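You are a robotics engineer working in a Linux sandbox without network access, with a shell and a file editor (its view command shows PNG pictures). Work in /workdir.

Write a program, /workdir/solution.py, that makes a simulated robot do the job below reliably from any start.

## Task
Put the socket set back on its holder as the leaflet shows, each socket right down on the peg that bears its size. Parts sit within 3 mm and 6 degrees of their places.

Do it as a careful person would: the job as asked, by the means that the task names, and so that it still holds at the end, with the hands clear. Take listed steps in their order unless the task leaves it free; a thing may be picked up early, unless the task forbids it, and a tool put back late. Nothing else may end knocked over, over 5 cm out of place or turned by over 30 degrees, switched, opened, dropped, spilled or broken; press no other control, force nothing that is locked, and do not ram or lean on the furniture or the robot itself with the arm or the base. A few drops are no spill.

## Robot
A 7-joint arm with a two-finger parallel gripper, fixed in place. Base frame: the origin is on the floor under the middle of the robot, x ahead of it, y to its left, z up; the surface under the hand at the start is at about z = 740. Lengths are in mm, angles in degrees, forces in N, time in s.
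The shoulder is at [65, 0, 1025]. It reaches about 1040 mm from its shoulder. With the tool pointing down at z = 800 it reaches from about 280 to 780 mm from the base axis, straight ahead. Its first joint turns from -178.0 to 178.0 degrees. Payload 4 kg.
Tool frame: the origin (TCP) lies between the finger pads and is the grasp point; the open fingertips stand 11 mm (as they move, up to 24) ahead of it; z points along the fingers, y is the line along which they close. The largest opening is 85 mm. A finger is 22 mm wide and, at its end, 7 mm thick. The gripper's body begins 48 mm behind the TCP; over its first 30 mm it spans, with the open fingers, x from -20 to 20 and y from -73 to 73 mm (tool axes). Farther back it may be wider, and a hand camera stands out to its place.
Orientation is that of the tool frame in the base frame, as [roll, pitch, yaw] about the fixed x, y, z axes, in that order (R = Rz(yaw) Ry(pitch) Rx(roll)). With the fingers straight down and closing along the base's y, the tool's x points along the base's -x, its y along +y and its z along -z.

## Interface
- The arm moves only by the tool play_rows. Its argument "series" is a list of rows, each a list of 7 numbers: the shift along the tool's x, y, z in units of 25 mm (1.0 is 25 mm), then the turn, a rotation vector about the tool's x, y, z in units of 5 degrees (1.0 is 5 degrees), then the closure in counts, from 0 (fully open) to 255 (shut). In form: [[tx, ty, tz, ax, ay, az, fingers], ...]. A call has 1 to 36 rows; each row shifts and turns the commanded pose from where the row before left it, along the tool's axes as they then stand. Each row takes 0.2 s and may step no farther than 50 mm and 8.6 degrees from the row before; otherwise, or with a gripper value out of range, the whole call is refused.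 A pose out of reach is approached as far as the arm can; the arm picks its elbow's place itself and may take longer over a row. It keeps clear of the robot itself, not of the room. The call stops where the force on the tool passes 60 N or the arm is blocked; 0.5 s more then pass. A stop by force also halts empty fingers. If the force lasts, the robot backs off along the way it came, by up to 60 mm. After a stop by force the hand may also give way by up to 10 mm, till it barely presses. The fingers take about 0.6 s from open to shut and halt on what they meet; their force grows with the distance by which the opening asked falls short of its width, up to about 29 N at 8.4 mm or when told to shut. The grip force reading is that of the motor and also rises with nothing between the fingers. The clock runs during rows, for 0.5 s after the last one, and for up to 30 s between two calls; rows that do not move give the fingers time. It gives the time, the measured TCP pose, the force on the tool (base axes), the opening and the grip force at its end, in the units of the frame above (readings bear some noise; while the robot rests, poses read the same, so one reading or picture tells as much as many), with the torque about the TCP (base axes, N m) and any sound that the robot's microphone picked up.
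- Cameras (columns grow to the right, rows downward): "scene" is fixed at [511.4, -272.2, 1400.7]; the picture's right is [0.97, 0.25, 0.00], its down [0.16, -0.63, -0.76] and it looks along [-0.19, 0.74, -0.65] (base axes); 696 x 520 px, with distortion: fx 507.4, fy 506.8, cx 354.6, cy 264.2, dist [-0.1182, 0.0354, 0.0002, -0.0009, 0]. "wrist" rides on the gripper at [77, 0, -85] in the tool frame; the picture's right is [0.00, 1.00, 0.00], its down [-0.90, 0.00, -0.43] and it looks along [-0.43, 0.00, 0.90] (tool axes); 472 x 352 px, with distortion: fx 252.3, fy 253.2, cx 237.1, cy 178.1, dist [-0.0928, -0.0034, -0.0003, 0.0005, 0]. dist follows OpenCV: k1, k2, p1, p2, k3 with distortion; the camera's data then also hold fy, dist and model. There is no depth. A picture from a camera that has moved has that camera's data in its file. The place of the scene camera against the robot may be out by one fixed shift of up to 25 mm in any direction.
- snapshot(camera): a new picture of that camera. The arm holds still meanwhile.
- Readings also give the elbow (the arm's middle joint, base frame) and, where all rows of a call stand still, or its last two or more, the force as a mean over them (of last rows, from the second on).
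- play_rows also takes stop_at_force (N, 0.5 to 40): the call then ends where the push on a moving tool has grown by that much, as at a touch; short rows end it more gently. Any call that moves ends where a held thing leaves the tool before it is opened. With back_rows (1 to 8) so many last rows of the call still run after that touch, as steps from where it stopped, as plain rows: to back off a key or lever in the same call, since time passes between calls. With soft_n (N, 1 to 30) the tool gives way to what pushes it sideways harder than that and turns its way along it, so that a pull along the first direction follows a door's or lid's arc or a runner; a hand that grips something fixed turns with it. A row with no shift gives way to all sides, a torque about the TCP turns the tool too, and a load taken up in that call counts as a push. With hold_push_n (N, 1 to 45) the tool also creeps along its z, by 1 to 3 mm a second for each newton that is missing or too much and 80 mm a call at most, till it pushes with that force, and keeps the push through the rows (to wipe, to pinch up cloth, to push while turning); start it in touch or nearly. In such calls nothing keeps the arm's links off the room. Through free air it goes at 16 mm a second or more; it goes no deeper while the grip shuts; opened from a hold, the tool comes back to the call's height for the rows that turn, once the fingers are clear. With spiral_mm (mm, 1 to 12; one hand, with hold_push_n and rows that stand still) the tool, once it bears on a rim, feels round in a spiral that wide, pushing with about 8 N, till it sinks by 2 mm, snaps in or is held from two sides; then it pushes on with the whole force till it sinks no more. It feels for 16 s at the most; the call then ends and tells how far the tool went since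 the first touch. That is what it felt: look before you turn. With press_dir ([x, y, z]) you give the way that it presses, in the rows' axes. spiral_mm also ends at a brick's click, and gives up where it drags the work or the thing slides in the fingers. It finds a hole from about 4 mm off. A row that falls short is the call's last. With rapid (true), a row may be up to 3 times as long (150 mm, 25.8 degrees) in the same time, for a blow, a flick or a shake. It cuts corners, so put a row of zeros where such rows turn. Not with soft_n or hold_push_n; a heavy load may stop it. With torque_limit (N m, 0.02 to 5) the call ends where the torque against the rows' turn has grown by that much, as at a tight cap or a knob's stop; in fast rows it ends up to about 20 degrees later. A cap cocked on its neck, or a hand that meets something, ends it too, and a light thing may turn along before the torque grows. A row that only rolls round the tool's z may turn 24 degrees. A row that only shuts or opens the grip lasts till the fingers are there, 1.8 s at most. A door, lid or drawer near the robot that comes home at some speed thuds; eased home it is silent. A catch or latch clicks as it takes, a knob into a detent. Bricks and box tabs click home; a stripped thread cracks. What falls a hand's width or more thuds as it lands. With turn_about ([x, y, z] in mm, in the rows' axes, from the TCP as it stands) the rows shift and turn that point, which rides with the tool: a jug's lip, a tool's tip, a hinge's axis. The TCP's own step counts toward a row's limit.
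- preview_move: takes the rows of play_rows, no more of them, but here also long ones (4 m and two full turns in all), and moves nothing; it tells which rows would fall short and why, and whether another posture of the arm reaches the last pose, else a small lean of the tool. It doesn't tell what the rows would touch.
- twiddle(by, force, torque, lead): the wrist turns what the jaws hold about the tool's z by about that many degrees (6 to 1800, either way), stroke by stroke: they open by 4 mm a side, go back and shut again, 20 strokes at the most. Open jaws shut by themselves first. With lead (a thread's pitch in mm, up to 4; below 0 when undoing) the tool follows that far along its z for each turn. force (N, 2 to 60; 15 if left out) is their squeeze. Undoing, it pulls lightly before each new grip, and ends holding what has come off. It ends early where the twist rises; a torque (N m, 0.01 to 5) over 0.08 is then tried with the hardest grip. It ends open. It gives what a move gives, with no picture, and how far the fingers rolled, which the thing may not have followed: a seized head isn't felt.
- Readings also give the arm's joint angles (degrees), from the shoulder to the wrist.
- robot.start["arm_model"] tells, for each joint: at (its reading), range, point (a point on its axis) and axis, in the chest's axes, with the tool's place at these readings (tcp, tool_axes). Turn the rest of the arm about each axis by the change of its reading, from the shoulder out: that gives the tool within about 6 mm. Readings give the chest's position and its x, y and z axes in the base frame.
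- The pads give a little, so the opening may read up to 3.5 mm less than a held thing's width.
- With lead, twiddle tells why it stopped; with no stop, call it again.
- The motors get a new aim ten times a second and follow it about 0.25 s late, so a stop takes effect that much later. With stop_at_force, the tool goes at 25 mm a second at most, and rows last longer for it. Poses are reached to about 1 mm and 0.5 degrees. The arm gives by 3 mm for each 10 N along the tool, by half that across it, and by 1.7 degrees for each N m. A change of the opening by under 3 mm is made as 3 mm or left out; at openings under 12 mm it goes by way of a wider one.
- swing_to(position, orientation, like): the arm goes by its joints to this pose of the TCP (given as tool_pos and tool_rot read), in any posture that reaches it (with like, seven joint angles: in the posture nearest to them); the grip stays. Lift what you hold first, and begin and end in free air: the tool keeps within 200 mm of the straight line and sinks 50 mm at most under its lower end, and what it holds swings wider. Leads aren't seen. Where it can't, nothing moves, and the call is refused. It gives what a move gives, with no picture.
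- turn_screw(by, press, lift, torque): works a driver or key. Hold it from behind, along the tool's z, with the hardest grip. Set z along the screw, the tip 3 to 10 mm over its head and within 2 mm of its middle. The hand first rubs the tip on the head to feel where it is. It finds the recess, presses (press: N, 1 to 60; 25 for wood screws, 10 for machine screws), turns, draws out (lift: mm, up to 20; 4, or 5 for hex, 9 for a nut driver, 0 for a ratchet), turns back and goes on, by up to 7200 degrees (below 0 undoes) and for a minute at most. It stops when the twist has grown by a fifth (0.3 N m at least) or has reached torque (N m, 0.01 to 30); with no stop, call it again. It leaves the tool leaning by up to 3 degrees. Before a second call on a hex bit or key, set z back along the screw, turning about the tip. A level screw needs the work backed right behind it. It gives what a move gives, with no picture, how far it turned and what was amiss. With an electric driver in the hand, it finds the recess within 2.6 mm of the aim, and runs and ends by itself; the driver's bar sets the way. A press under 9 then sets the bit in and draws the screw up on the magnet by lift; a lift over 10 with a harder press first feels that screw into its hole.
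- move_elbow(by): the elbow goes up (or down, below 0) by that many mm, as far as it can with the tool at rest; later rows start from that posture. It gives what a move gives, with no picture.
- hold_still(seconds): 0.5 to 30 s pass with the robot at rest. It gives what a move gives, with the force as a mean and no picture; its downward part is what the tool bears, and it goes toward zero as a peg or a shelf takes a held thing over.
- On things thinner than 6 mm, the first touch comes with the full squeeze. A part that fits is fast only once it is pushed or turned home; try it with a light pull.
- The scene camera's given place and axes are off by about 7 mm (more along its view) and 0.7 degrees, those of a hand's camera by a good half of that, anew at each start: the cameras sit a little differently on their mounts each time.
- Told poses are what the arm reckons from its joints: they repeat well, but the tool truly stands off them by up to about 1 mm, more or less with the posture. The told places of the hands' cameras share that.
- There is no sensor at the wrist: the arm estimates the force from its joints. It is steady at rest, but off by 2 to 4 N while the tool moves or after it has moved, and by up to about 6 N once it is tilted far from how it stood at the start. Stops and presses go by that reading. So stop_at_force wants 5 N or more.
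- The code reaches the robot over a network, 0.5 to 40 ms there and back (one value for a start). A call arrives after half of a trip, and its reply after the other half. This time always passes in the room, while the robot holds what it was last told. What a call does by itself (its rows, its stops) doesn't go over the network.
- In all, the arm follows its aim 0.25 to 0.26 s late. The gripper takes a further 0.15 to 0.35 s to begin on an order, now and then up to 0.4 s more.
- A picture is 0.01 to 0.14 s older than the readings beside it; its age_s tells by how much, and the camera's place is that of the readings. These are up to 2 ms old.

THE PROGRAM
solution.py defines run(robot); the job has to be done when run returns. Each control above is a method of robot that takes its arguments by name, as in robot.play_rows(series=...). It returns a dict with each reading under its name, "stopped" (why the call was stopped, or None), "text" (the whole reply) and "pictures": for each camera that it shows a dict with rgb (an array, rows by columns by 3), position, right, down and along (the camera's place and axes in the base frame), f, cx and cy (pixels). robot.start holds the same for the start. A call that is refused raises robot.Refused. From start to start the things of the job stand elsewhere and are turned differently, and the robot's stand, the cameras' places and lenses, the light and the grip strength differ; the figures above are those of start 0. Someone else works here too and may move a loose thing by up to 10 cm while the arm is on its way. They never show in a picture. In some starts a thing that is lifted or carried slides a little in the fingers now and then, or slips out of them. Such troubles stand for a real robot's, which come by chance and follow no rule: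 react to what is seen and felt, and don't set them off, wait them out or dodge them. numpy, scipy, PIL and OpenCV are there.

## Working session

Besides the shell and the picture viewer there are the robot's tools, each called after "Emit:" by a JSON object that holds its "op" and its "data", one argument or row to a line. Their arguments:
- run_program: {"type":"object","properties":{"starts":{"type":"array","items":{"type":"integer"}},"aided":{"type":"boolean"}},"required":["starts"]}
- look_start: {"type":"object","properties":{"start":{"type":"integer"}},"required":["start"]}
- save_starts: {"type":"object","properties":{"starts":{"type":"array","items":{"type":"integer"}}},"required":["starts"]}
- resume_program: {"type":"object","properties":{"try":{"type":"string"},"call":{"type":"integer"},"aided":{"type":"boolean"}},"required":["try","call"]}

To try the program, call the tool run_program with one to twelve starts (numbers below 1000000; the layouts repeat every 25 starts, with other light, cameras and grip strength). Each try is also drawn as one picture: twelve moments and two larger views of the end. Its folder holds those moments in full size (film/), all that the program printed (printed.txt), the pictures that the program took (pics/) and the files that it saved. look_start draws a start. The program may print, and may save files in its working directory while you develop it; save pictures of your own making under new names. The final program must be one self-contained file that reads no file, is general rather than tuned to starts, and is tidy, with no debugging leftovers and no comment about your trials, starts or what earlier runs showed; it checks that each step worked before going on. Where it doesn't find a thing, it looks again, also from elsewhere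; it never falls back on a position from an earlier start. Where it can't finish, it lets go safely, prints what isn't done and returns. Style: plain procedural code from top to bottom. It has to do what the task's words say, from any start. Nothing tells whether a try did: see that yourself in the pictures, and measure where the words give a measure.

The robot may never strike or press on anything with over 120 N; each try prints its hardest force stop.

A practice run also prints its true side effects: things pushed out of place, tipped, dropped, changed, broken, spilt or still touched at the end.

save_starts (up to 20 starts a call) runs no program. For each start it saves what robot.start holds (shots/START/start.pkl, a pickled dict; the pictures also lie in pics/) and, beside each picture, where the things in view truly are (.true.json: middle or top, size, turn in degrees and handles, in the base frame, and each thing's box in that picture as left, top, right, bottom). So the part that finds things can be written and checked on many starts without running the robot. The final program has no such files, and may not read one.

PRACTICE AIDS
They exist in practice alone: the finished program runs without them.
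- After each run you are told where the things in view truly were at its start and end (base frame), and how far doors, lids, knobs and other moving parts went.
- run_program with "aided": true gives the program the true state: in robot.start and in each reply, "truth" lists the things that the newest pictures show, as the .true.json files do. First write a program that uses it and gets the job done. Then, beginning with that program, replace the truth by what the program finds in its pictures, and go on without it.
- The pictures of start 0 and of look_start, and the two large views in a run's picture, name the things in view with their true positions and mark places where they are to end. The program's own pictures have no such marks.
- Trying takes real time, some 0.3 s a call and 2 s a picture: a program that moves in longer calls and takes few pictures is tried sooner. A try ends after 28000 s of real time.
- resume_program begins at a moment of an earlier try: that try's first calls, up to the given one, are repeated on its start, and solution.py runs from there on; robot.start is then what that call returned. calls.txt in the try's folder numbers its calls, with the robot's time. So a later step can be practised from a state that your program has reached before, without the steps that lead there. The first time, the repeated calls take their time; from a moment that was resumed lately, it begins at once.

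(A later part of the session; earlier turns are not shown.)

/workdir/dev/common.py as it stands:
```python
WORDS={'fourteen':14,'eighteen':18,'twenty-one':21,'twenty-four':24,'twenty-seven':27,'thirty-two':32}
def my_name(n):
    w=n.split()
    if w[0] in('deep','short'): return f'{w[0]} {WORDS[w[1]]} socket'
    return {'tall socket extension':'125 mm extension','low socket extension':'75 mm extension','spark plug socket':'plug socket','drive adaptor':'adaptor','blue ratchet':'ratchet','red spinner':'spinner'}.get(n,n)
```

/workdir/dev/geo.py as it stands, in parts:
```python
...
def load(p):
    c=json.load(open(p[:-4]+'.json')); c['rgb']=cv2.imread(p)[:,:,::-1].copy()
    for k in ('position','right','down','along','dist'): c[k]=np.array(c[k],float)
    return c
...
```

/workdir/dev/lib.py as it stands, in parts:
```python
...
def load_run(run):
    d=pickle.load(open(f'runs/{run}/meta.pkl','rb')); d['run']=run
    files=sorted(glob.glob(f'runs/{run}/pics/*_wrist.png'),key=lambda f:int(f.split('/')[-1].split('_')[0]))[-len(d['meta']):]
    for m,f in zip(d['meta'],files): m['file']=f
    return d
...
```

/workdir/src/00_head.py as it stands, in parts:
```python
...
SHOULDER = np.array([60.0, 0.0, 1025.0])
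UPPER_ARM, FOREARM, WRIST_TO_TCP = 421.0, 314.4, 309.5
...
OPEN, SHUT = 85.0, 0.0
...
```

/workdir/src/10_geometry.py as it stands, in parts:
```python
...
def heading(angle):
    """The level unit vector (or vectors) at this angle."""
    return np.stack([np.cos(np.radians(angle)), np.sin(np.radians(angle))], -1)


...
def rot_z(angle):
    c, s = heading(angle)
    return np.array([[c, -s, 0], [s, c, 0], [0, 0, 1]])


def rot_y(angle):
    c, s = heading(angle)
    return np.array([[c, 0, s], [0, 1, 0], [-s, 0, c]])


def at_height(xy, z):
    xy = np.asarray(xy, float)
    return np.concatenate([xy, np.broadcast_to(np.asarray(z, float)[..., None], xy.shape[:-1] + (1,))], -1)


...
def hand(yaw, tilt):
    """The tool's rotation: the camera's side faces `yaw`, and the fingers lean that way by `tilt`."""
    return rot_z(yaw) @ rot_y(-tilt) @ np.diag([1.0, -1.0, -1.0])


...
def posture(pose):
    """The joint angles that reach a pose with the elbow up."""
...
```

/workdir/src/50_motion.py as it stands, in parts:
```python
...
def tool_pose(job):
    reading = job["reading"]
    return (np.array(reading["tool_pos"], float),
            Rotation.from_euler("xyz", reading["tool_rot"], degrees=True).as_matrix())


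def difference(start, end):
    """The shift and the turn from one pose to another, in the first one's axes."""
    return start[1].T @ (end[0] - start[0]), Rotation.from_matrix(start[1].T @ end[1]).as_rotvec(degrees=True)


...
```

Emit:
{"op": "run_program", "data": {
  "starts": [3,5],
  "aided": true
}}

```text
start 3: the program ran to its end; ended at 3224 s after 1653 calls; force stops 0; side effects: none; picture: runs/017_start3/film.png
truly, at the start (base frame, mm): deep fourteen socket middle [641.0, -240.0, 773.0], turned 9.0 degrees; short fourteen socket middle [541.0, -243.0, 759.0], turned 37.0 degrees; deep eighteen socket middle [473.0, 268.0, 773.0], turned 71.0 degrees; short eighteen socket middle [541.0, -170.0, 759.0], turned 47.0 degrees; deep twenty-one socket middle [609.0, -171.0, 773.0], turned 159.0 degrees; short twenty-one socket middle [442.0, -153.0, 759.0], turned -110.0 degrees; deep twenty-four socket middle [385.0, 388.0, 773.0], turned -51.0 degrees; short twenty-four socket middle [651.0, 227.0, 759.0], turned -32.0 degrees; deep twenty-seven socket middle [581.0, 281.0, 773.0], turned -87.0 degrees; short twenty-seven socket middle [455.0, -236.0, 759.0], turned 147.0 degrees; deep thirty-two socket middle [329.0, -296.0, 773.0], turned 0.0 degrees; short thirty-two socket middle [312.0, 436.0, 759.0], turned 129.0 degrees; tall socket extension middle [319.0, 160.0, 803.0], turned -98.0 degrees; low socket extension middle [340.0, -136.0, 778.0], turned 31.0 degrees; spark plug socket middle [545.0, 364.0, 772.0], turned 102.0 degrees; drive adaptor middle [663.0, 123.0, 760.0], turned 7.0 degrees
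truly, at the end (base frame, mm): deep fourteen socket middle [590.0, 128.0, 785.0], turned 0.0 degrees; short fourteen socket middle [558.0, -301.0, 751.0], turned -143.0 degrees; deep eighteen socket middle [627.0, 247.0, 773.0], turned 117.0 degrees; short eighteen socket middle [524.0, 91.0, 771.0], turned 90.0 degrees; deep twenty-one socket middle [533.0, 339.0, 755.0], turned -112.0 degrees; short twenty-one socket middle [524.0, 51.0, 771.0], turned 90.0 degrees; deep twenty-four socket middle [590.0, 6.0, 785.0], turned 1.0 degrees; short twenty-four socket middle [524.0, 6.0, 771.0], turned -88.0 degrees; deep twenty-seven socket middle [590.0, -42.0, 785.0], turned 90.0 degrees; short twenty-seven socket middle [524.0, -42.0, 771.0], turned 90.0 degrees; deep thirty-two socket middle [504.0, 288.0, 762.0], turned 79.0 degrees; short thirty-two socket middle [524.0, -96.0, 771.0], turned -88.0 degrees; tall socket extension middle [412.0, 461.0, 750.0], turned 112.0 degrees; low socket extension middle [340.0, -137.0, 778.0], turned 31.0 degrees; spark plug socket middle [351.0, 330.0, 772.0], turned 147.0 degrees; drive adaptor middle [663.0, 123.0, 760.0], turned 7.0 degrees
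Not done: ['75 mm extension', '125 mm extension', 'deep 18 socket', 'deep 21 socket', 'deep 32 socket', 'adaptor', 'plug socket', 'short 14 socket', 'ratchet']

start 5: the program ran to its end; ended at 2775 s after 1616 calls; force stops 0; side effects: set bar long on the floor; set deep was dropped, not set down; set deep was dropped, not set down; set bar long was dropped, not set down; set bar short was dropped, not set down; set short was dropped, not set down; picture: runs/017_start5/film.png
truly, at the start (base frame, mm): deep fourteen socket middle [559.0, 330.0, 773.0], turned 97.0 degrees; short fourteen socket middle [665.0, 368.0, 759.0], turned 99.0 degrees; deep eighteen socket middle [83.0, 406.0, 773.0], turned -77.0 degrees; short eighteen socket middle [498.0, 272.0, 759.0], turned -22.0 degrees; deep twenty-one socket middle [567.0, 403.0, 773.0], turned -102.0 degrees; short twenty-one socket middle [369.0, 227.0, 759.0], turned 128.0 degrees; deep twenty-four socket middle [-19.0, 687.0, 773.0], turned 102.0 degrees; short twenty-four socket middle [257.0, 700.0, 759.0], turned -128.0 degrees; deep twenty-seven socket middle [145.0, 613.0, 773.0], turned 36.0 degrees; short twenty-seven socket middle [459.0, 84.0, 759.0], turned -16.0 degrees; deep thirty-two socket middle [340.0, 162.0, 773.0], turned 99.0 degrees; short thirty-two socket middle [47.0, 545.0, 759.0], turned 119.0 degrees; tall socket extension middle [122.0, 534.0, 803.0], turned -79.0 degrees; low socket extension middle [414.0, 179.0, 778.0], turned 112.0 degrees; spark plug socket middle [97.0, 681.0, 772.0], turned -28.0 degrees; drive adaptor middle [354.0, 642.0, 760.0], turned -153.0 degrees
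truly, at the end (base frame, mm): deep fourteen socket middle [329.0, 581.0, 786.0], turned 45.0 degrees; short fourteen socket middle [280.0, 532.0, 771.0], turned 134.0 degrees; deep eighteen socket middle [83.0, 406.0, 773.0], turned -77.0 degrees; short eighteen socket middle [613.0, 232.0, 753.0], turned 90.0 degrees; deep twenty-one socket middle [381.0, 524.0, 785.0], turned -132.0 degrees; short twenty-one socket middle [335.0, 477.0, 771.0], turned 136.0 degrees; deep twenty-four socket middle [101.0, 590.0, 757.0], turned -107.0 degrees; short twenty-four socket middle [366.0, 446.0, 771.0], turned -135.0 degrees; deep twenty-seven socket middle [458.0, 536.0, 759.0], turned 16.0 degrees; short twenty-seven socket middle [559.0, 144.0, 759.0], turned 169.0 degrees; deep thirty-two socket middle [260.0, 459.0, 774.0], turned 99.0 degrees; short thirty-two socket middle [438.0, 373.0, 771.0], turned 46.0 degrees; low socket extension middle [-65.0, 658.0, 750.0], turned -166.0 degrees; spark plug socket middle [229.0, 583.0, 784.0], turned -45.0 degrees; drive adaptor middle [354.0, 642.0, 760.0], turned -153.0 degrees; blue ratchet middle [554.0, 287.0, 758.0], turned -150.0 degrees
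Not done: ['75 mm extension', '125 mm extension', 'deep 18 socket', 'deep 24 socket', 'deep 27 socket', 'deep 32 socket', 'adaptor', 'short 18 socket', 'short 27 socket', 'ratchet', 'spinner']
```

```bash
cd /workdir && cut -c1-190 runs/017_start3/log.txt | head -150
```

```text
[47|56] survey True holder [590.35, 199.69, -90.06] mount [3.47, 1.82, -1.96, -0.27, -0.05, -0.17] missing []
[53|86] measure 75 mm extension 3 views [339.0, -137.0, 778.0] axis 0/90 true-est [0.8, 0.7, 0.5] yaw 0 tilt 0
[55|88] plan_grasp lie tilt -35 q [142.0, -83.0, 35.0, -3.0] width 16 open 28 gap 28.2
[60|130] take True opening 16.0 q [-44.0, 39.0, 27.0, 143.0, -84.0, 52.0, 1.0]
[60|130] set_down lie False q [-44.0, 39.0, 27.0, 143.0, -84.0, 52.0, 1.0]
[60|130] put_back 75 mm extension False

[67|147] measure 125 mm extension 3 views [318.0, 159.0, 802.0] axis 0/90 true-est [0.5, 0.9, 0.5] yaw 2 tilt 0
[69|149] plan_grasp lie tilt 62 q [94.0, 29.0, 87.0, -165.0] width 16 open 30 gap 40.0
[73|184] take True opening 16.3 q [65.0, 57.0, 4.0, 94.0, 26.0, 86.0, -162.0]
[81|197] bear_down 5 left -2.4 xy [1.4, -0.9] tilt -28 held
[83|199] set_down lie True q [32.0, 71.0, -30.0, 39.0, 6.0, 90.0, -55.0]
[92|218] measure 125 mm extension 4 views [412.0, 460.0, 750.0] axis -6/-2 true-est [-0.1, 0.9, 0.2] yaw 27 tilt 92
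[94|221] plan_grasp stand tilt -28 q [52.0, -21.0, 82.0, -41.0] width 16 open 26 gap 2.3
[96|228] take False opening 25.6 q [79.0, 74.0, 104.0, 63.0, 99.0, -118.0, -175.0]
[105|240] measure 125 mm extension 4 views [412.0, 460.0, 750.0] axis -6/-2 true-est [0.1, 0.8, 0.5] yaw 28 tilt 92
[108|246] plan_grasp stand tilt -28 q [52.0, -21.0, 81.0, -42.0] width 16 open 26 gap 2.0
[110|253] take False opening 26.4 q [79.0, 74.0, 104.0, 63.0, 99.0, -118.0, -175.0]
[119|266] measure 125 mm extension 4 views [411.0, 461.0, 750.0] axis -6/-2 true-est [0.5, 0.5, 0.3] yaw 27 tilt 92
[122|270] plan_grasp stand tilt -28 q [52.0, -21.0, 81.0, -42.0] width 16 open 26 gap 2.3
[124|277] take False opening 25.6 q [79.0, 74.0, 104.0, 63.0, 100.0, -118.0, -176.0]
[133|290] measure 125 mm extension 4 views [412.0, 460.0, 750.0] axis -6/-2 true-est [-0.2, 0.8, 0.3] yaw 28 tilt 92
[136|295] plan_grasp stand tilt -28 q [52.0, -21.0, 81.0, -42.0] width 16 open 26 gap 2.2
[138|301] take False opening 25.6 q [79.0, 74.0, 104.0, 64.0, 99.0, -118.0, -175.0]
[147|314] measure 125 mm extension 4 views [412.0, 460.0, 750.0] axis -6/-3 true-est [-0.2, 0.8, 0.3] yaw 27 tilt 92
[150|319] plan_grasp stand tilt -28 q [52.0, -21.0, 82.0, -42.0] width 16 open 26 gap 2.3
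[152|325] take False opening 25.6 q [79.0, 74.0, 105.0, 64.0, 99.0, -117.0, -176.0]
[161|338] measure 125 mm extension 4 views [411.0, 460.0, 749.0] axis -6/-1 true-est [0.7, 0.7, 1.1] yaw 28 tilt 92
[164|343] plan_grasp stand NONE
[164|343] plan_grasp lie tilt 0 q [72.0, -0.0, 53.0, -56.0] width 16 open 26 gap 4.2
[166|352] take False opening 26.4 q [86.0, 78.0, 111.0, 77.0, 97.0, -106.0, -175.0]
[175|365] measure 125 mm extension 4 views [412.0, 460.0, 749.0] axis -6/-2 true-est [0.4, 0.7, 1.1] yaw 28 tilt 92
[178|370] plan_grasp stand NONE
[178|370] plan_grasp lie tilt 0 q [72.0, -0.0, 53.0, -56.0] width 16 open 26 gap 3.8
[180|379] take False opening 25.6 q [86.0, 79.0, 114.0, 76.0, 95.0, -108.0, -175.0]
[189|392] measure 125 mm extension 4 views [412.0, 460.0, 749.0] axis -6/-2 true-est [-0.0, 0.8, 0.6] yaw 28 tilt 92
[192|398] plan_grasp stand tilt -28 q [52.0, -21.0, 81.0, -42.0] width 16 open 26 gap 1.9
[194|404] take False opening 25.6 q [79.0, 74.0, 104.0, 64.0, 100.0, -117.0, -175.0]
[194|404] put_back 125 mm extension False

[207|425] measure deep 14 socket 5 views [641.0, -241.0, 773.0] axis 0/90 true-est [0.2, 1.0, 0.0] yaw 1 tilt 0
[209|428] plan_grasp lie tilt 62 q [35.0, -53.0, 97.0, 126.0] width 22.0 open 36.0 gap 33.4
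[213|466] take True opening 22.4 q [-51.0, 82.0, -15.0, 35.0, 141.0, -94.0, -58.0]
[223|489] bear_down 5 left 1.3 xy [0.5, 1.1] tilt -28 held
[225|492] set_down lie True q [108.0, 112.0, 134.0, 126.0, 97.0, -109.0, -1.0]
[236|513] measure deep 14 socket 4 views [337.0, 287.0, 750.0] axis 166/-1 true-est [-0.0, 0.4, 1.1] yaw 1 tilt 90
[238|515] plan_grasp stand tilt -20 q [124.0, 57.0, 23.0, 50.0] width 22.0 open 32.0 gap 2.9
[240|526] take False opening 31.5 q [99.0, 26.0, 52.0, 117.0, 175.0, -40.0, -66.0]
[250|542] measure deep 14 socket 4 views [337.0, 287.0, 750.0] axis -14/2 true-est [-0.2, 0.5, 0.8] yaw 1 tilt 90
[252|544] plan_grasp stand tilt -20 q [104.0, -21.0, 47.0, -33.0] width 22.0 open 32.0 gap 3.0
[257|559] take True opening 21.7 q [74.0, 65.0, 70.0, 105.0, 114.0, -85.0, -172.0]
[265|577] bear_down 5 left 0.2 xy [0.1, -0.3] tilt 68 held
[267|579] set_down stand True q [-56.0, 75.0, 16.0, 57.0, 113.0, -103.0, -38.0]
[275|592] measure deep 14 socket 3 views [529.0, -317.0, 773.0] axis 0/-90 true-est [0.2, 0.4, 0.0] yaw 1 tilt 180
[278|596] plan_grasp lie tilt 62 q [56.0, -51.0, 92.0, 138.0] width 22.0 open 36.0 gap 38.6
[282|634] take True opening 22.4 q [-64.0, 74.0, -8.0, 56.0, 136.0, -89.0, -45.0]
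[292|658] bear_down 5 left 1.1 xy [-0.6, 0.2] tilt -28 held
[294|660] set_down lie True q [108.0, 112.0, 132.0, 127.0, 97.0, -108.0, -1.0]
[305|685] measure deep 14 socket 4 views [336.0, 285.0, 750.0] axis -13/1 true-est [0.3, -0.2, 1.4] yaw 0 tilt 90
[308|690] plan_grasp stand tilt -20 q [104.0, -20.0, 47.0, -32.0] width 22.0 open 32.0 gap 2.6
[313|703] take True opening 22.4 q [73.0, 64.0, 67.0, 105.0, 115.0, -83.0, -173.0]
[320|720] bear_down 5 left -0.1 xy [-0.3, -0.4] tilt 69 held
[322|723] set_down stand True q [-56.0, 75.0, 15.0, 56.0, 113.0, -103.0, -38.0]
[333|740] measure deep 14 socket 4 views [528.0, -318.0, 773.0] axis 0/90 true-est [0.2, 0.7, 0.0] yaw -0 tilt 0
[335|742] plan_grasp home tilt 0 q [79.0, -0.0, 53.0, 45.0] width 22.0 open 36.0 gap 34.7
[339|748] take True opening 22.4 q [-18.0, 50.0, 30.0, 80.0, 153.0, -57.0, -115.0]
[340|748] seen_in_hand -0.3 true-est [0.2, 0.7, 0.0] yaw -0 tilt 0
[344|759] seen_in_hand -0.3 true-est [0.5, 0.6, 0.1] yaw 0 tilt 0
[354|767] bear_down 15 left 0.1 xy [0.0, 0.1] tilt 0 held
[368|779] bear_down 24 left -0.3 xy [-0.5, 0.3] tilt 0 tips
[370|780] push_home deep 14 socket True true-est [-0.3, 0.8, 0.0] yaw 0 tilt 0
[370|780] put_back deep 14 socket True

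[381|796] measure deep 18 socket 4 views [473.0, 267.0, 773.0] axis 0/90 true-est [0.4, 1.1, 0.0] yaw 1 tilt 0
[384|799] plan_grasp lie tilt 62 q [78.0, -50.0, 83.0, 149.0] width 26.0 open 40.0 gap 16.1
[388|838] take True opening 25.6 q [-13.0, 70.0, -30.0, 78.0, 154.0, -70.0, -47.0]
[392|847] set_down lie False q [63.0, 61.0, 89.0, 78.0, 120.0, -118.0, -176.0]
[392|847] put_back deep 18 socket False

[393|847]   CALL play_rows 31 None [1.1, 0.4, -0.5] at [594.0, -180.0, 889.0] open 85.1 ['heard: thud, thud']
[405|874] measure deep 21 socket 5 views [609.0, -171.0, 773.0] axis 0/90 true-est [0.4, 0.2, 0.0] yaw -1 tilt 0
[407|878] plan_grasp lie tilt 62 q [50.0, -50.0, 95.0, 135.0] width 30.0 open 44.0 gap 21.4
[411|917] take True opening 29.6 q [-47.0, 76.0, -12.0, 50.0, 140.0, -91.0, -49.0]
[416|927] set_down lie False q [61.0, 62.0, 89.0, 77.0, 119.0, -118.0, -175.0]
[416|927] put_back deep 21 socket False

[417|927]   CALL play_rows 19 None [1.0, -0.4, 0.1] at [386.0, 367.0, 889.0] open 85.1 ['heard: thud']
[428|951] measure deep 24 socket 4 views [385.0, 387.0, 773.0] axis 0/90 true-est [-0.2, 1.2, 0.0] yaw -0 tilt 0
[430|953] plan_grasp lie tilt 62 q [62.0, -44.0, 94.0, 145.0] width 34.0 open 48.0 gap 19.3
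[434|992] take True opening 33.6 q [20.0, 72.0, -8.0, 62.0, 142.0, -91.0, -39.0]
[441|1005] bear_down 5 left 0.7 xy [0.7, 0.2] tilt -28 held
[443|1007] set_down lie True q [99.0, 50.0, 55.0, 112.0, 155.0, -29.0, -54.0]
[453|1028] measure deep 24 socket 4 views [412.0, 334.0, 755.0] axis 163/-1 true-est [0.1, 0.5, 2.0] yaw 1 tilt 90
[455|1030] plan_grasp stand tilt -20 q [108.0, 41.0, 30.0, 70.0] width 34.0 open 46.0 gap 5.3
[459|1051] take True opening 33.2 q [43.0, 45.0, -20.0, 107.0, 58.0, 40.0, 57.0]
[466|1069] bear_down 5 left 1.3 xy [0.4, -0.4] tilt 71 held
[468|1071] set_down stand True q [94.0, 83.0, 62.0, 73.0, 2.0, 74.0, -111.0]
[476|1084] measure deep 24 socket 4 views [470.0, 300.0, 773.0] axis 0/90 true-est [0.1, 1.4, 0.0] yaw -1 tilt 0
[478|1086] plan_grasp home tilt 0 q [92.0, -0.0, 45.0, 79.0] width 34.0 open 48.0 gap 37.7
[480|1090] take False opening 48.5 q [18.0, 43.0, -30.0, 89.0, 24.0, 56.0, 59.0]
[484|1095] measure deep 24 socket 2 views NONE
[530|1140]   FIND 75 mm extension [340.0, -136.0, 778.0] axis 0/90 true ([340.0, -137.0, 778.0], 31.0, 0)
[530|1140]   FIND deep 18 socket [627.0, 246.0, 773.0] axis 0/-90 true ([627.0, 247.0, 773.0], 117.0, 180)
[530|1140]   FIND deep 21 socket [534.0, 339.0, 755.0] axis -22/0 true ([533.0, 339.0, 755.0], -112.0, 91)
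[530|1140]   FIND deep 24 socket [417.0, 382.0, 773.0] axis 0/90 true ([417.0, 383.0, 773.0], 109.0, 0)
[540|1171] measure deep 24 socket 5 views [417.0, 383.0, 773.0] axis 0/90 true-est [0.2, 0.3, 0.0] yaw -0 tilt 0
[542|1174] plan_grasp home tilt 0 q [89.0, -0.0, 47.0, 62.0] width 34.0 open 48.0 gap 40.0
[546|1181] take True opening 34.0 q [39.0, 45.0, -14.0, 88.0, 13.0, 48.0, 52.0]
[547|1181] seen_in_hand -0.0 true-est [0.2, 0.3, 0.0] yaw -0 tilt 0
[550|1190] seen_in_hand -0.7 true-est [0.4, 0.1, -0.2] yaw -0 tilt 0
[567|1205] bear_down 15 left -0.8 xy [-0.3, 0.4] tilt 0 held
[580|1216] bear_down 24 left -0.2 xy [-0.3, -0.2] tilt 0 tips
[582|1217] push_home deep 24 socket True true-est [-0.2, 0.6, 0.0] yaw 1 tilt 0
[582|1217] put_back deep 24 socket True

[590|1228] measure deep 27 socket 4 views [588.0, 278.0, 773.0] axis 0/90 true-est [0.4, 0.8, 0.0] yaw 1 tilt 0
[592|1229] plan_grasp lie tilt 55 q [84.0, 66.0, 64.0, -140.0] width 38.0 open 52.0 gap 14.1
[596|1267] take True opening 36.9 q [85.0, 77.0, 63.0, 86.0, -8.0, 40.0, -88.0]
[603|1278] bear_down 5 left -0.7 xy [0.1, -0.0] tilt -35 held
[605|1281] set_down lie True q [39.0, 49.0, 30.0, 98.0, -55.0, 73.0, -25.0]
[613|1292] measure deep 27 socket 4 views [380.0, 313.0, 756.0] axis -47/-1 true-est [0.8, 1.5, 2.5] yaw 2 tilt 90
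[615|1296] plan_grasp stand tilt -35 q [99.0, -41.0, 53.0, -36.0] width 38.0 open 50.0 gap 5.5
[619|1318] take True opening 36.9 q [36.0, 52.0, 23.0, 100.0, -57.0, 66.0, -24.0]
[626|1333] bear_down 5 left 0.3 xy [0.1, -0.5] tilt 56 held
[628|1336] set_down stand True q [10.0, 70.0, -30.0, 62.0, -11.0, 94.0, 136.0]
[636|1347] measure deep 27 socket 4 views [383.0, 314.0, 773.0] axis 0/90 true-est [0.2, 0.8, 0.0] yaw 0 tilt 0
[638|1348] plan_grasp home tilt 0 q [104.0, -0.0, 39.0, -74.0] width 38.0 open 52.0 gap 40.0
[642|1356] take True opening 38.0 q [60.0, 38.0, 23.0, 105.0, -22.0, 41.0, -54.0]
[643|1356] seen_in_hand 0.3 true-est [0.2, 0.8, 0.0] yaw -0 tilt 0
[646|1365] seen_in_hand 0.1 true-est [0.8, 1.3, -0.4] yaw 0 tilt 0
[656|1373] bear_down 15 left 0.2 xy [-0.5, -0.0] tilt -0 held
[670|1385] bear_down 24 left -0.2 xy [-0.0, 0.2] tilt 0 tips
[672|1386] push_home deep 27 socket True true-est [-0.1, 1.3, 0.0] yaw 0 tilt 0
[672|1386] put_back deep 27 socket True

[681|1398] measure deep 32 socket 4 views [328.0, -296.0, 773.0] axis 0/90 true-est [0.6, -0.2, 0.0] yaw 1 tilt 0
[683|1400] plan_grasp lie tilt -35 q [91.0, -24.0, 69.0, -26.0] width 44.0 open 58.0 gap 39.8
[687|1438] take True opening 42.4 q [-58.0, 50.0, 13.0, 91.0, -32.0, 73.0, -19.0]
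[695|1456] bear_down 5 left -0.5 xy [0.6, -0.5] tilt 55 held
[697|1458] set_down lie True q [3.0, 79.0, -52.0, 58.0, 9.0, 94.0, 123.0]
[706|1482] measure deep 32 socket 4 views NONE
[766|1548]   FIND deep 32 socket [388.0, 333.0, 762.0] axis -17/0 true ([387.0, 333.0, 762.0], -106.0, 90)
[775|1572] measure deep 32 socket 4 views [388.0, 333.0, 762.0] axis -16/0 true-est [-0.7, -0.4, 0.0] yaw 0 tilt 90
[777|1573] plan_grasp stand tilt 55 q [58.0, -32.0, 96.0, 151.0] width 44.0 open 58.0 gap 8.2
[779|1584] take False opening 58.0 q [111.0, 34.0, 69.0, 118.0, 135.0, -39.0, -164.0]
[789|1596] measure deep 32 socket 4 views [388.0, 331.0, 757.0] axis -16/1 true-est [-1.1, 2.0, 5.3] yaw -0 tilt 90
[791|1597] plan_grasp stand tilt -20 q [88.0, -18.0, 56.0, -38.0] width 44.0 open 56.0 gap 7.7
[793|1618] take False opening 56.0 q [76.0, 72.0, 101.0, 87.0, 108.0, -117.0, -175.0]
[803|1636] measure deep 32 socket 4 views [388.0, 333.0, 762.0] axis -16/0 true-est [-0.8, -0.1, 0.0] yaw 0 tilt 90
[806|1641] plan_grasp stand tilt 55 q [58.0, -32.0, 96.0, 151.0] width 44.0 open 58.0 gap 8.2
```

```bash
cd /workdir && cut -c1-170 runs/017_start3/log.txt | tail -n +151 | grep -v "seen_in_hand\|^$" | grep -v "put_back.*True" | awk 'NR>14' | head -150
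```

```text
[924|1893] measure adaptor 3 views [663.0, 122.0, 760.0] axis 0/90 true-est [-0.1, 0.6, 0.0] yaw 1 tilt 0
[927|1899] plan_grasp home tilt 0 q [66.0, -0.0, 57.0, -58.0] width 23.0 open 37.0 gap 9.1
[929|1903] take False opening 37.6 q [45.0, 76.0, 115.0, 70.0, 95.0, -109.0, -175.0]
[937|1917] measure adaptor 3 views [663.0, 122.0, 760.0] axis 0/90 true-est [0.1, 0.6, 0.0] yaw -1 tilt 0
[940|1922] plan_grasp home tilt 0 q [66.0, -0.0, 57.0, -56.0] width 23.0 open 37.0 gap 9.4
[942|1926] take False opening 36.9 q [45.0, 76.0, 113.0, 70.0, 96.0, -107.0, -176.0]
[950|1941] measure adaptor 3 views [663.0, 122.0, 760.0] axis 0/90 true-est [0.2, 0.8, 0.0] yaw 1 tilt 0
[953|1946] plan_grasp home tilt 0 q [66.0, -0.0, 57.0, -58.0] width 23.0 open 37.0 gap 8.9
[955|1950] take False opening 37.2 q [45.0, 76.0, 116.0, 70.0, 94.0, -110.0, -176.0]
[963|1964] measure adaptor 3 views [663.0, 123.0, 760.0] axis 0/90 true-est [0.1, 0.5, 0.0] yaw -1 tilt 0
[966|1970] plan_grasp home tilt 0 q [66.0, -0.0, 57.0, -56.0] width 23.0 open 37.0 gap 9.6
[968|1975] take False opening 36.5 q [44.0, 78.0, 117.0, 70.0, 92.0, -111.0, -175.0]
[976|1989] measure adaptor 3 views [663.0, 123.0, 760.0] axis 0/90 true-est [0.1, 0.5, 0.0] yaw 0 tilt 0
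[979|1994] plan_grasp home tilt 0 q [66.0, -0.0, 57.0, -57.0] width 23.0 open 37.0 gap 9.2
[981|1998] take False opening 37.6 q [43.0, 79.0, 121.0, 70.0, 89.0, -113.0, -175.0]
[989|2013] measure adaptor 3 views [663.0, 123.0, 760.0] axis 0/90 true-est [0.4, 0.5, 0.0] yaw 1 tilt 0
[992|2019] plan_grasp home tilt 0 q [67.0, -0.0, 57.0, -58.0] width 23.0 open 37.0 gap 8.8
[994|2023] take False opening 36.9 q [44.0, 79.0, 118.0, 71.0, 91.0, -111.0, -175.0]
[994|2023] put_back adaptor False
[1005|2044] measure plug socket 4 views [546.0, 364.0, 772.0] axis 0/90 true-est [0.1, 1.6, 0.0] yaw -1 tilt 0
[1007|2047] plan_grasp lie tilt 62 q [43.0, 52.0, 95.0, -130.0] width 23.0 open 37.0 gap 6.7
[1009|2081] take False opening 37.2 q [92.0, 83.0, 125.0, 96.0, 99.0, -82.0, -176.0]
[1020|2103] measure plug socket 4 views [546.0, 365.0, 772.0] axis 0/90 true-est [0.1, 1.3, 0.0] yaw 0 tilt 0
[1022|2106] plan_grasp home tilt 0 q [68.0, -0.0, 59.0, 28.0] width 23.0 open 37.0 gap 11.2
[1026|2114] take True opening 22.8 q [52.0, 56.0, 32.0, 68.0, 150.0, -63.0, -134.0]
[1038|2134] bear_down 5 left 0.1 xy [0.3, -0.3] tilt 0 held
[1040|2136] set_down stand True q [68.0, 33.0, 28.0, 105.0, 159.0, -47.0, -100.0]
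[1055|2157] measure plug socket 6 views [351.0, 330.0, 772.0] axis 0/90 true-est [-0.3, 0.4, 0.0] yaw -1 tilt 0
[1058|2160] plan_grasp home tilt 0 q [106.0, -0.0, 37.0, -73.0] width 23.0 open 37.0 gap 40.0
[1060|2165] take False opening 37.2 q [90.0, 80.0, 124.0, 102.0, 109.0, -117.0, -176.0]
[1076|2189] measure plug socket 6 views [351.0, 329.0, 772.0] axis 0/90 true-est [-0.3, 0.9, 0.0] yaw 0 tilt 0
[1079|2192] plan_grasp home tilt 0 q [106.0, -0.0, 37.0, -74.0] width 23.0 open 37.0 gap 40.0
[1081|2197] take False opening 37.6 q [90.0, 80.0, 125.0, 101.0, 109.0, -118.0, -176.0]
[1097|2221] measure plug socket 6 views [351.0, 329.0, 772.0] axis 0/90 true-est [-0.3, 0.8, 0.0] yaw 0 tilt 0
[1100|2224] plan_grasp home tilt 0 q [106.0, -0.0, 37.0, -74.0] width 23.0 open 37.0 gap 40.0
[1102|2228] take False opening 36.9 q [90.0, 80.0, 125.0, 101.0, 109.0, -118.0, -176.0]
[1114|2245] measure plug socket 4 views [351.0, 329.0, 772.0] axis 0/90 true-est [-0.3, 0.9, 0.0] yaw 1 tilt 0
[1117|2248] plan_grasp home tilt 0 q [106.0, -0.0, 37.0, -75.0] width 23.0 open 37.0 gap 40.0
[1119|2250] take False opening 37.2 q [109.0, 16.0, 68.0, 121.0, 160.0, -34.0, -176.0]
[1130|2263] measure plug socket 4 views [352.0, 329.0, 772.0] axis 0/90 true-est [-0.5, 0.6, 0.0] yaw 1 tilt 0
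[1133|2266] plan_grasp home tilt 0 q [106.0, -0.0, 37.0, -75.0] width 23.0 open 37.0 gap 40.0
[1135|2268] take False opening 36.9 q [108.0, 16.0, 68.0, 121.0, 160.0, -34.0, -176.0]
[1150|2288] measure plug socket 6 views [351.0, 329.0, 772.0] axis 0/90 true-est [-0.3, 0.9, 0.0] yaw 1 tilt 0
[1153|2292] plan_grasp home tilt 0 q [106.0, -0.0, 37.0, -75.0] width 23.0 open 37.0 gap 40.0
[1155|2296] take False opening 36.9 q [91.0, 80.0, 125.0, 102.0, 109.0, -118.0, -176.0]
[1171|2320] measure plug socket 6 views [351.0, 329.0, 772.0] axis 0/90 true-est [-0.3, 1.3, 0.0] yaw 0 tilt 0
[1174|2323] plan_grasp home tilt 0 q [107.0, -0.0, 37.0, -74.0] width 23.0 open 37.0 gap 40.0
[1176|2328] take False opening 37.2 q [90.0, 80.0, 125.0, 102.0, 109.0, -117.0, -175.0]
[1176|2328] put_back plug socket False
[1192|2354] measure short 14 socket 6 views [541.0, -243.0, 759.0] axis 0/90 true-est [0.3, 0.3, 0.0] yaw 2 tilt 0
[1195|2359] plan_grasp lie tilt 62 q [52.0, -46.0, 95.0, 141.0] width 22.0 open 36.0 gap 10.6
[1199|2393] take True opening 22.4 q [-52.0, 77.0, 3.0, 52.0, 131.0, -96.0, -38.0]
[1203|2403] set_down lie False q [-2.0, 72.0, 109.0, 66.0, 100.0, -118.0, -175.0]
[1203|2403] put_back short 14 socket False
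[1204|2403]   CALL play_rows 17 None [1.4, 2.3, -0.1] at [535.0, -174.0, 888.0] open 84.7 ['heard: thud']
[1219|2433] measure short 18 socket 6 views [540.0, -171.0, 759.0] axis 0/90 true-est [0.6, 0.6, 0.0] yaw 0 tilt 0
[1222|2438] plan_grasp lie tilt -28 q [67.0, -19.0, 76.0, -33.0] width 26.0 open 40.0 gap 11.3
[1224|2469] take False opening 40.1 q [5.0, 68.0, 93.0, 70.0, 111.0, -118.0, -176.0]
[1240|2499] measure short 18 socket 6 views [540.0, -171.0, 759.0] axis 0/90 true-est [0.6, 0.6, 0.0] yaw 0 tilt 0
[1243|2505] plan_grasp home tilt 0 q [93.0, -0.0, 42.0, 44.0] width 26.0 open 40.0 gap 10.0
[1247|2512] take True opening 25.6 q [4.0, 51.0, 41.0, 93.0, 140.0, -52.0, -103.0]
[1260|2526] bear_down 15 left 0.1 xy [-0.1, 0.5] tilt -0 held
[1273|2537] bear_down 24 left -0.2 xy [0.2, 0.1] tilt 0 tips
[1275|2538] push_home short 18 socket True true-est [0.2, 0.7, 0.0] yaw 0 tilt 0
[1287|2553] measure short 21 socket 4 views [442.0, -153.0, 759.0] axis 0/90 true-est [-0.0, 0.0, 0.0] yaw 0 tilt 0
[1290|2556] plan_grasp lie tilt -28 q [121.0, 60.0, 33.0, 37.0] width 30.0 open 44.0 gap 11.6
[1295|2596] take True opening 29.6 q [32.0, 49.0, 47.0, 122.0, 163.0, -19.0, -69.0]
[1301|2607] bear_down 5 left -0.0 xy [0.1, 0.0] tilt 62 held
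[1303|2609] set_down lie True q [-38.0, 81.0, 28.0, 38.0, 101.0, -106.0, -50.0]
[1313|2631] measure short 21 socket 4 views [647.0, -225.0, 754.0] axis -112/-3 true-est [0.2, 0.6, 1.1] yaw 9 tilt 90
[1316|2636] plan_grasp stand tilt -28 q [58.0, -30.0, 68.0, -63.0] width 30.0 open 40.0 gap 6.3
[1320|2651] take True opening 29.6 q [-34.0, 64.0, 2.0, 58.0, -31.0, 69.0, -62.0]
[1327|2666] bear_down 5 left 0.8 xy [0.5, 0.2] tilt 65 held
[1329|2668] set_down stand True q [-58.0, 91.0, -61.0, 33.0, 2.0, 90.0, 108.0]
[1339|2681] measure short 21 socket 5 views [650.0, -226.0, 759.0] axis 0/90 true-est [-0.1, -0.2, 0.0] yaw 0 tilt 0
[1341|2684] plan_grasp home tilt 0 q [61.0, -0.0, 60.0, -78.0] width 30.0 open 44.0 gap 15.6
[1345|2692] take True opening 29.6 q [-22.0, 59.0, -2.0, 61.0, 2.0, 60.0, -79.0]
[1363|2712] bear_down 15 left 0.1 xy [0.3, 0.1] tilt -0 held
[1376|2723] bear_down 24 left -0.5 xy [0.4, 0.0] tilt 0 tips
[1378|2724] push_home short 21 socket True true-est [0.2, 0.7, 0.0] yaw 0 tilt 0
[1389|2740] measure short 24 socket 5 views [656.0, 224.0, 759.0] axis 0/90 true-est [-0.3, 0.6, 0.0] yaw 1 tilt 0
[1391|2743] plan_grasp lie NONE
[1391|2743] plan_grasp home tilt -10 q [58.0, -11.0, 63.0, -77.0] width 34.0 open 48.0 gap 3.4
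[1395|2776] take True opening 34.0 q [22.0, 61.0, 15.0, 58.0, -25.0, 66.0, -69.0]
[1411|2796] bear_down 15 left -0.8 xy [0.0, 0.0] tilt -10 held
[1423|2808] bear_down 24 left -0.2 xy [-0.2, 0.4] tilt 0 tips
[1425|2810] push_home short 24 socket True true-est [0.2, 0.5, 0.0] yaw 2 tilt 0
[1433|2820] measure short 27 socket 4 views [455.0, -236.0, 759.0] axis 0/90 true-est [-0.1, -0.0, 0.0] yaw 1 tilt 0
[1435|2821] plan_grasp lie tilt -28 q [73.0, -12.0, 75.0, -19.0] width 38.0 open 52.0 gap 12.0
[1439|2858] take True opening 38.0 q [-31.0, 57.0, 16.0, 74.0, -24.0, 78.0, -10.0]
[1446|2871] bear_down 5 left 0.1 xy [-0.0, -0.3] tilt 62 held
[1448|2874] set_down lie True q [-61.0, 79.0, -36.0, 51.0, -21.0, 82.0, 120.0]
[1457|2893] measure short 27 socket 4 views [602.0, -225.0, 759.0] axis -113/-1 true-est [0.6, 0.1, -0.2] yaw -1 tilt 90
[1459|2895] plan_grasp stand tilt 62 q [53.0, -53.0, 89.0, 137.0] width 38.0 open 52.0 gap 5.3
[1463|2910] take True opening 37.6 q [-63.0, 84.0, -41.0, 52.0, -14.0, 77.0, 119.0]
[1470|2925] bear_down 5 left 0.7 xy [-0.3, 0.6] tilt -28 held
[1472|2928] set_down stand True q [-21.0, 46.0, 35.0, 100.0, -68.0, 59.0, -53.0]
[1480|2940] measure short 27 socket 4 views [545.0, -239.0, 759.0] axis 0/90 true-est [-0.1, 0.1, 0.0] yaw 0 tilt 0
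[1482|2942] plan_grasp home tilt 5 q [89.0, -7.0, 42.0, 68.0] width 38.0 open 52.0 gap 15.2
[1486|2950] take True opening 37.6 q [-26.0, 47.0, 6.0, 89.0, -13.0, 43.0, 73.0]
[1498|2963] bear_down 15 left -0.2 xy [0.3, 0.4] tilt 5 held
[1511|2974] bear_down 24 left -0.5 xy [0.2, 0.0] tilt 0 tips
[1513|2975] push_home short 27 socket True true-est [0.3, 1.2, 0.0] yaw 0 tilt 0
[1521|2986] measure short 32 socket 4 views [313.0, 435.0, 759.0] axis 0/90 true-est [-0.6, 0.8, 0.0] yaw -0 tilt 0
[1523|2987] plan_grasp lie tilt -28 q [118.0, 85.0, 21.0, 50.0] width 44.0 open 58.0 gap 12.4
[1527|3020] take True opening 43.1 q [69.0, 42.0, -5.0, 117.0, 87.0, 24.0, 50.0]
[1535|3038] bear_down 5 left -0.4 xy [0.3, 0.3] tilt 62 held
[1537|3040] set_down lie True q [-56.0, 75.0, -24.0, 54.0, -32.0, 83.0, 126.0]
[1546|3060] measure short 32 socket 4 views [608.0, -212.0, 761.0] axis -111/-0 true-est [0.8, 0.2, 0.5] yaw -0 tilt 90
[1548|3062] plan_grasp stand tilt 62 q [51.0, -52.0, 90.0, 136.0] width 44.0 open 58.0 gap 7.8
[1552|3074] take True opening 43.5 q [-60.0, 84.0, -40.0, 50.0, -15.0, 80.0, 120.0]
[1559|3089] bear_down 5 left 1.0 xy [-0.8, 0.2] tilt -28 held
[1561|3092] set_down stand True q [-22.0, 48.0, 34.0, 95.0, -67.0, 60.0, -57.0]
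[1574|3114] measure short 32 socket 6 views [560.0, -255.0, 759.0] axis 0/90 true-est [0.5, 1.1, 0.0] yaw 1 tilt 0
[1576|3117] plan_grasp home tilt 0 q [81.0, -0.0, 49.0, -56.0] width 44.0 open 58.0 gap 16.6
[1580|3125] take True opening 44.1 q [-27.0, 51.0, 1.0, 80.0, -1.0, 49.0, -55.0]
[1597|3147] bear_down 15 left 0.0 xy [-0.9, -0.4] tilt -0 held
[1610|3158]   CALL play_rows 2 stopped in row 2: the held thing left the tool; the commanded pose is now the measured one [0.2, 2.0, -1.9] at [524.0, -97.0, 814.0] open 2
[1610|3159] bear_down 24 left -0.3 xy [0.3, -0.1] tilt 0 tips
[1612|3160] push_home short 32 socket True true-est [0.3, 1.1, 0.0] yaw 2 tilt 0
[1618|3168] measure_lying ratchet off home [30.5, -85.6] z 737.8 yaw -1.7
[1618|3168] measure ratchet 3 views [373.0, 30.0, 750.0] axis -92/-1 
[1620|3171] plan_grasp home NONE
[1620|3171] plan_grasp lie NONE
[1620|3171] put_back ratchet False
[1626|3185] measure_lying spinner off home [92.4, -105.0] z 740.0 yaw -173.3
[1626|3185] measure spinner 3 views [312.0, 17.0, 752.0] axis 97/0 
[1628|3187] plan_grasp home tilt -10 q [141.0, -43.0, 14.0, -33.0] width 26 open 38 gap 5.4
[1632|3195] take True opening 26.8 q [-17.0, 32.0, -12.0, 141.0, -17.0, 11.0, -61.0]
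[1643|3211] bear_down 8 left 0.1 xy [0.4, 0.5] tilt -10 held
[1651|3221] measure_lying spinner off home [0.7, -1.3] z 752.0 yaw -1.7
[1651|3221] put_in_cradle True
```

```bash
cd /workdir && cat > /tmp/fk.py <<'E'
exec(open('dev/lib.py').read())
def pose_of(q):
    upper=rot_z(q[0])@rot_y(q[1]); fore=upper@rot_z(-q[2])@rot_y(q[3]); R=fore@rot_z(-q[4])@rot_y(q[5])@rot_z(180-q[6])
    return SHOULDER+UPPER_ARM*upper[:,2]+FOREARM*fore[:,2]+WRIST_TO_TCP*R[:,2],R
d=load_run('017_start3'); E=[]
for m in d['meta'][::3]:
    r=m['reading']; p=pose_of(r['joint angles']); t=tool_pose(dict(reading=r)); s,a=difference(p,t); E.append([np.linalg.norm(s),np.linalg.norm(a),r['joint angles'][2]])
E=np.array(E); print(np.percentile(E,[0,50,90,100],axis=0))
s=pickle.load(open(glob.glob('shots/*/start.pkl')[0],'rb')); print(s['arm_model'])
E
python /tmp/fk.py
cat > solution.py <<E
$(cat src/00_head.py src/10_geometry.py src/50_motion.py)
def run(robot):
    job=dict(robot=robot,reading=robot.start,opening=OPEN); job['aim']=tool_pose(job)
    def go(turn,r,z,yaw,tilt):
        goal=at_height(SHOULDER[:2]+r*heading(turn),z),hand(turn+yaw,tilt); q=posture(goal); q0=np.array(job['reading']['joint angles']); t0=job['reading']['t']; p0=tool_pose(job)
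        try: job['reading']=robot.swing_to(position=goal[0].tolist(),orientation=Rotation.from_matrix(goal[1]).as_euler('xyz',degrees=True).tolist(),like=q.tolist())
        except robot.Refused as e: print('REFUSED',e); return
        s,a=difference(goal,tool_pose(job))
        print(f"dq {abs(q-q0).max():.0f} dp {np.linalg.norm(goal[0]-p0[0]):.0f} dt {job['reading']['t']-t0:.2f} qerr {np.round(job['reading']['joint angles']-q,0)} err {np.linalg.norm(s):.1f} {np.linalg.norm(a):.1f}",job['reading']['stopped'])
    go(80,450,1050,0,0); print(job['reading']['text'][:300])
    for t in (78,74,66,50,20,-40): go(t,450,1050,0,0)
    for y in (10,40,100,-100): go(-40,450,1050,y,0)
    go(-40,500,1000,140,62); go(-40,500,1000,-140,62); go(-40,500,1000,0,-28); go(-40,500,1000,0,40); go(-40,500,1000,0,55); go(-40,500,1000,0,55);go(60,500,1000,160,62)
E
```

```text
[[  0.87   0.01 -44.4 ]
 [  6.18   0.08  25.4 ]
 [ 19.17   0.14 102.34]
 [ 24.08   0.19 166.5 ]]
{'at': [123.45, -35.89, 83.37, 91.66, 35.6, 92.59, 140.14], 'range': [[-175.0, 175.0], [-126.0, 126.0], [-175.0, 175.0], [2.0, 145.0], [-175.0, 175.0], [-117.0, 117.0], [-175.0, 175.0]], 'point': [[60.0, 0.0, -128.4], [64.5, 3.0, 0.0], [137.8, -96.4, 170.4], [202.3, -195.4, 344.6], [358.9, -58.3, 357.5], [440.1, 9.6, 362.2], [439.7, 9.7, 194.7]], 'axis': [[0.0, 0.0, 1.0], [-0.8344, -0.5512, 0.0], [-0.3231, 0.4891, -0.8102], [-0.5399, 0.6078, 0.5823], [-0.7675, -0.6395, -0.0442], [-0.6401, 0.7683, 0.0009], [0.0013, 0.0, 1.0]], 'slides': [False, False, False, False, False, False, False], 'tcp': [439.5, 9.7, 52.7], 'tool_axes': [[-1.0, 0.0011, 0.0013], [0.0011, 1.0, 0.0], [-0.0013, 0.0, -1.0]]}
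```

Emit:
{"op": "run_program", "data": {
  "starts": [3],
  "aided": true
}}

```text
start 3: the program ran to its end; ended at 57 s after 18 calls; force stops 0; side effects: none; picture: runs/018_start3/film.png
truly, at the start (base frame, mm): deep fourteen socket middle [641.0, -240.0, 773.0], turned 9.0 degrees; short fourteen socket middle [541.0, -243.0, 759.0], turned 37.0 degrees; deep eighteen socket middle [473.0, 268.0, 773.0], turned 71.0 degrees; short eighteen socket middle [541.0, -170.0, 759.0], turned 47.0 degrees; deep twenty-one socket middle [609.0, -171.0, 773.0], turned 159.0 degrees; short twenty-one socket middle [442.0, -153.0, 759.0], turned -110.0 degrees; deep twenty-four socket middle [385.0, 388.0, 773.0], turned -51.0 degrees; short twenty-four socket middle [651.0, 227.0, 759.0], turned -32.0 degrees; deep twenty-seven socket middle [581.0, 281.0, 773.0], turned -87.0 degrees; short twenty-seven socket middle [455.0, -236.0, 759.0], turned 147.0 degrees; deep thirty-two socket middle [329.0, -296.0, 773.0], turned 0.0 degrees; short thirty-two socket middle [312.0, 436.0, 759.0], turned 129.0 degrees; tall socket extension middle [319.0, 160.0, 803.0], turned -98.0 degrees; low socket extension middle [340.0, -136.0, 778.0], turned 31.0 degrees; spark plug socket middle [545.0, 364.0, 772.0], turned 102.0 degrees; drive adaptor middle [663.0, 123.0, 760.0], turned 7.0 degrees
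truly, at the end (base frame, mm): deep fourteen socket middle [641.0, -240.0, 773.0], turned 9.0 degrees; short fourteen socket middle [541.0, -243.0, 759.0], turned 37.0 degrees; deep eighteen socket middle [473.0, 268.0, 773.0], turned 71.0 degrees; short eighteen socket middle [541.0, -170.0, 759.0], turned 47.0 degrees; deep twenty-one socket middle [609.0, -171.0, 773.0], turned 159.0 degrees; short twenty-one socket middle [442.0, -153.0, 759.0], turned -110.0 degrees; deep twenty-four socket middle [385.0, 388.0, 773.0], turned -51.0 degrees; short twenty-four socket middle [651.0, 227.0, 759.0], turned -32.0 degrees; deep twenty-seven socket middle [581.0, 281.0, 773.0], turned -87.0 degrees; short twenty-seven socket middle [455.0, -236.0, 759.0], turned 147.0 degrees; deep thirty-two socket middle [329.0, -296.0, 773.0], turned 0.0 degrees; short thirty-two socket middle [312.0, 436.0, 759.0], turned 129.0 degrees; tall socket extension middle [319.0, 160.0, 803.0], turned -98.0 degrees; low socket extension middle [340.0, -136.0, 778.0], turned 31.0 degrees; spark plug socket middle [545.0, 364.0, 772.0], turned 102.0 degrees; drive adaptor middle [663.0, 123.0, 760.0], turned 7.0 degrees
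dq 140 dp 529 dt 7.80 qerr [-0. -0.  0. -0.  0.  0. -0.] err 0.5 0.2 None
t: 7.8
tool_pos: [138.3, 443.3, 1050.4]
tool_rot: [-180.0, -0.1, 79.8]
ft_force: [0.7, 1.2, -0.7]
torque: [-0.36, 0.44, 0.03]
opening: 85.1
grasp_force: 0.0
joint angles: [79.9, 19.6, 0.0, 81.6, 0.0, 78.7, 0.0]
elbow: [89.9, 138.1, 1420.8]
chest position: [0.0, -0.2, 1024.8]
chest axes: [[1.0, 0.0, 
dq 2 dp 16 dt 0.80 qerr [ 0. -0.  1.  0. -0. -0.  0.] err 0.5 0.1 None
dq 4 dp 31 dt 0.90 qerr [ 1. -0.  2.  0. -1. -0.  1.] err 0.6 0.1 None
dq 9 dp 62 dt 1.20 qerr [-1.  0. -1.  0.  0. -0. -0.] err 0.6 0.1 None
dq 15 dp 125 dt 1.40 qerr [-1.  0. -1. -0.  0.  0.  0.] err 0.8 0.1 None
dq 29 dp 232 dt 2.00 qerr [-0. -0. -0.  0.  0. -0.  0.] err 0.3 0.1 None
dq 60 dp 450 dt 3.30 qerr [ 1.  0.  1. -0. -1.  0.  1.] err 0.6 0.3 None
dq 9 dp 1 dt 1.20 qerr [-0.  0. -0. -0.  0.  0.  0.] err 0.3 0.1 None
dq 30 dp 0 dt 2.20 qerr [-2.  0. -2. -0.  1.  0. -1.] err 0.3 0.1 None
dq 61 dp 0 dt 3.80 qerr [-1. -0. -1.  0.  0. -0.  0.] err 0.1 0.2 None
dq 200 dp 0 dt 10.70 qerr [ 1. -0.  2.  0. -1. -0.  1.] err 0.5 0.2 None
REFUSED it found no way there; nothing moved
REFUSED it found no way there; nothing moved
dq 99 dp 70 dt 5.80 qerr [ 0.  0.  1. -0. -0.  0.  1.] err 0.2 0.2 None
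dq 107 dp 0 dt 6.00 qerr [-1.  0. -0. -0.  0.  0.  0.] err 0.4 0.3 None
dq 180 dp 0 dt 8.60 qerr [-36.   4. -41.  -1. -23.   1.  26.] err 0.2 0.4 None
dq 41 dp 0 dt 0.90 qerr [-36.   4. -41.  -1. -23.   1.  26.] err 0.2 0.4 None
REFUSED it found no way there; nothing moved
```

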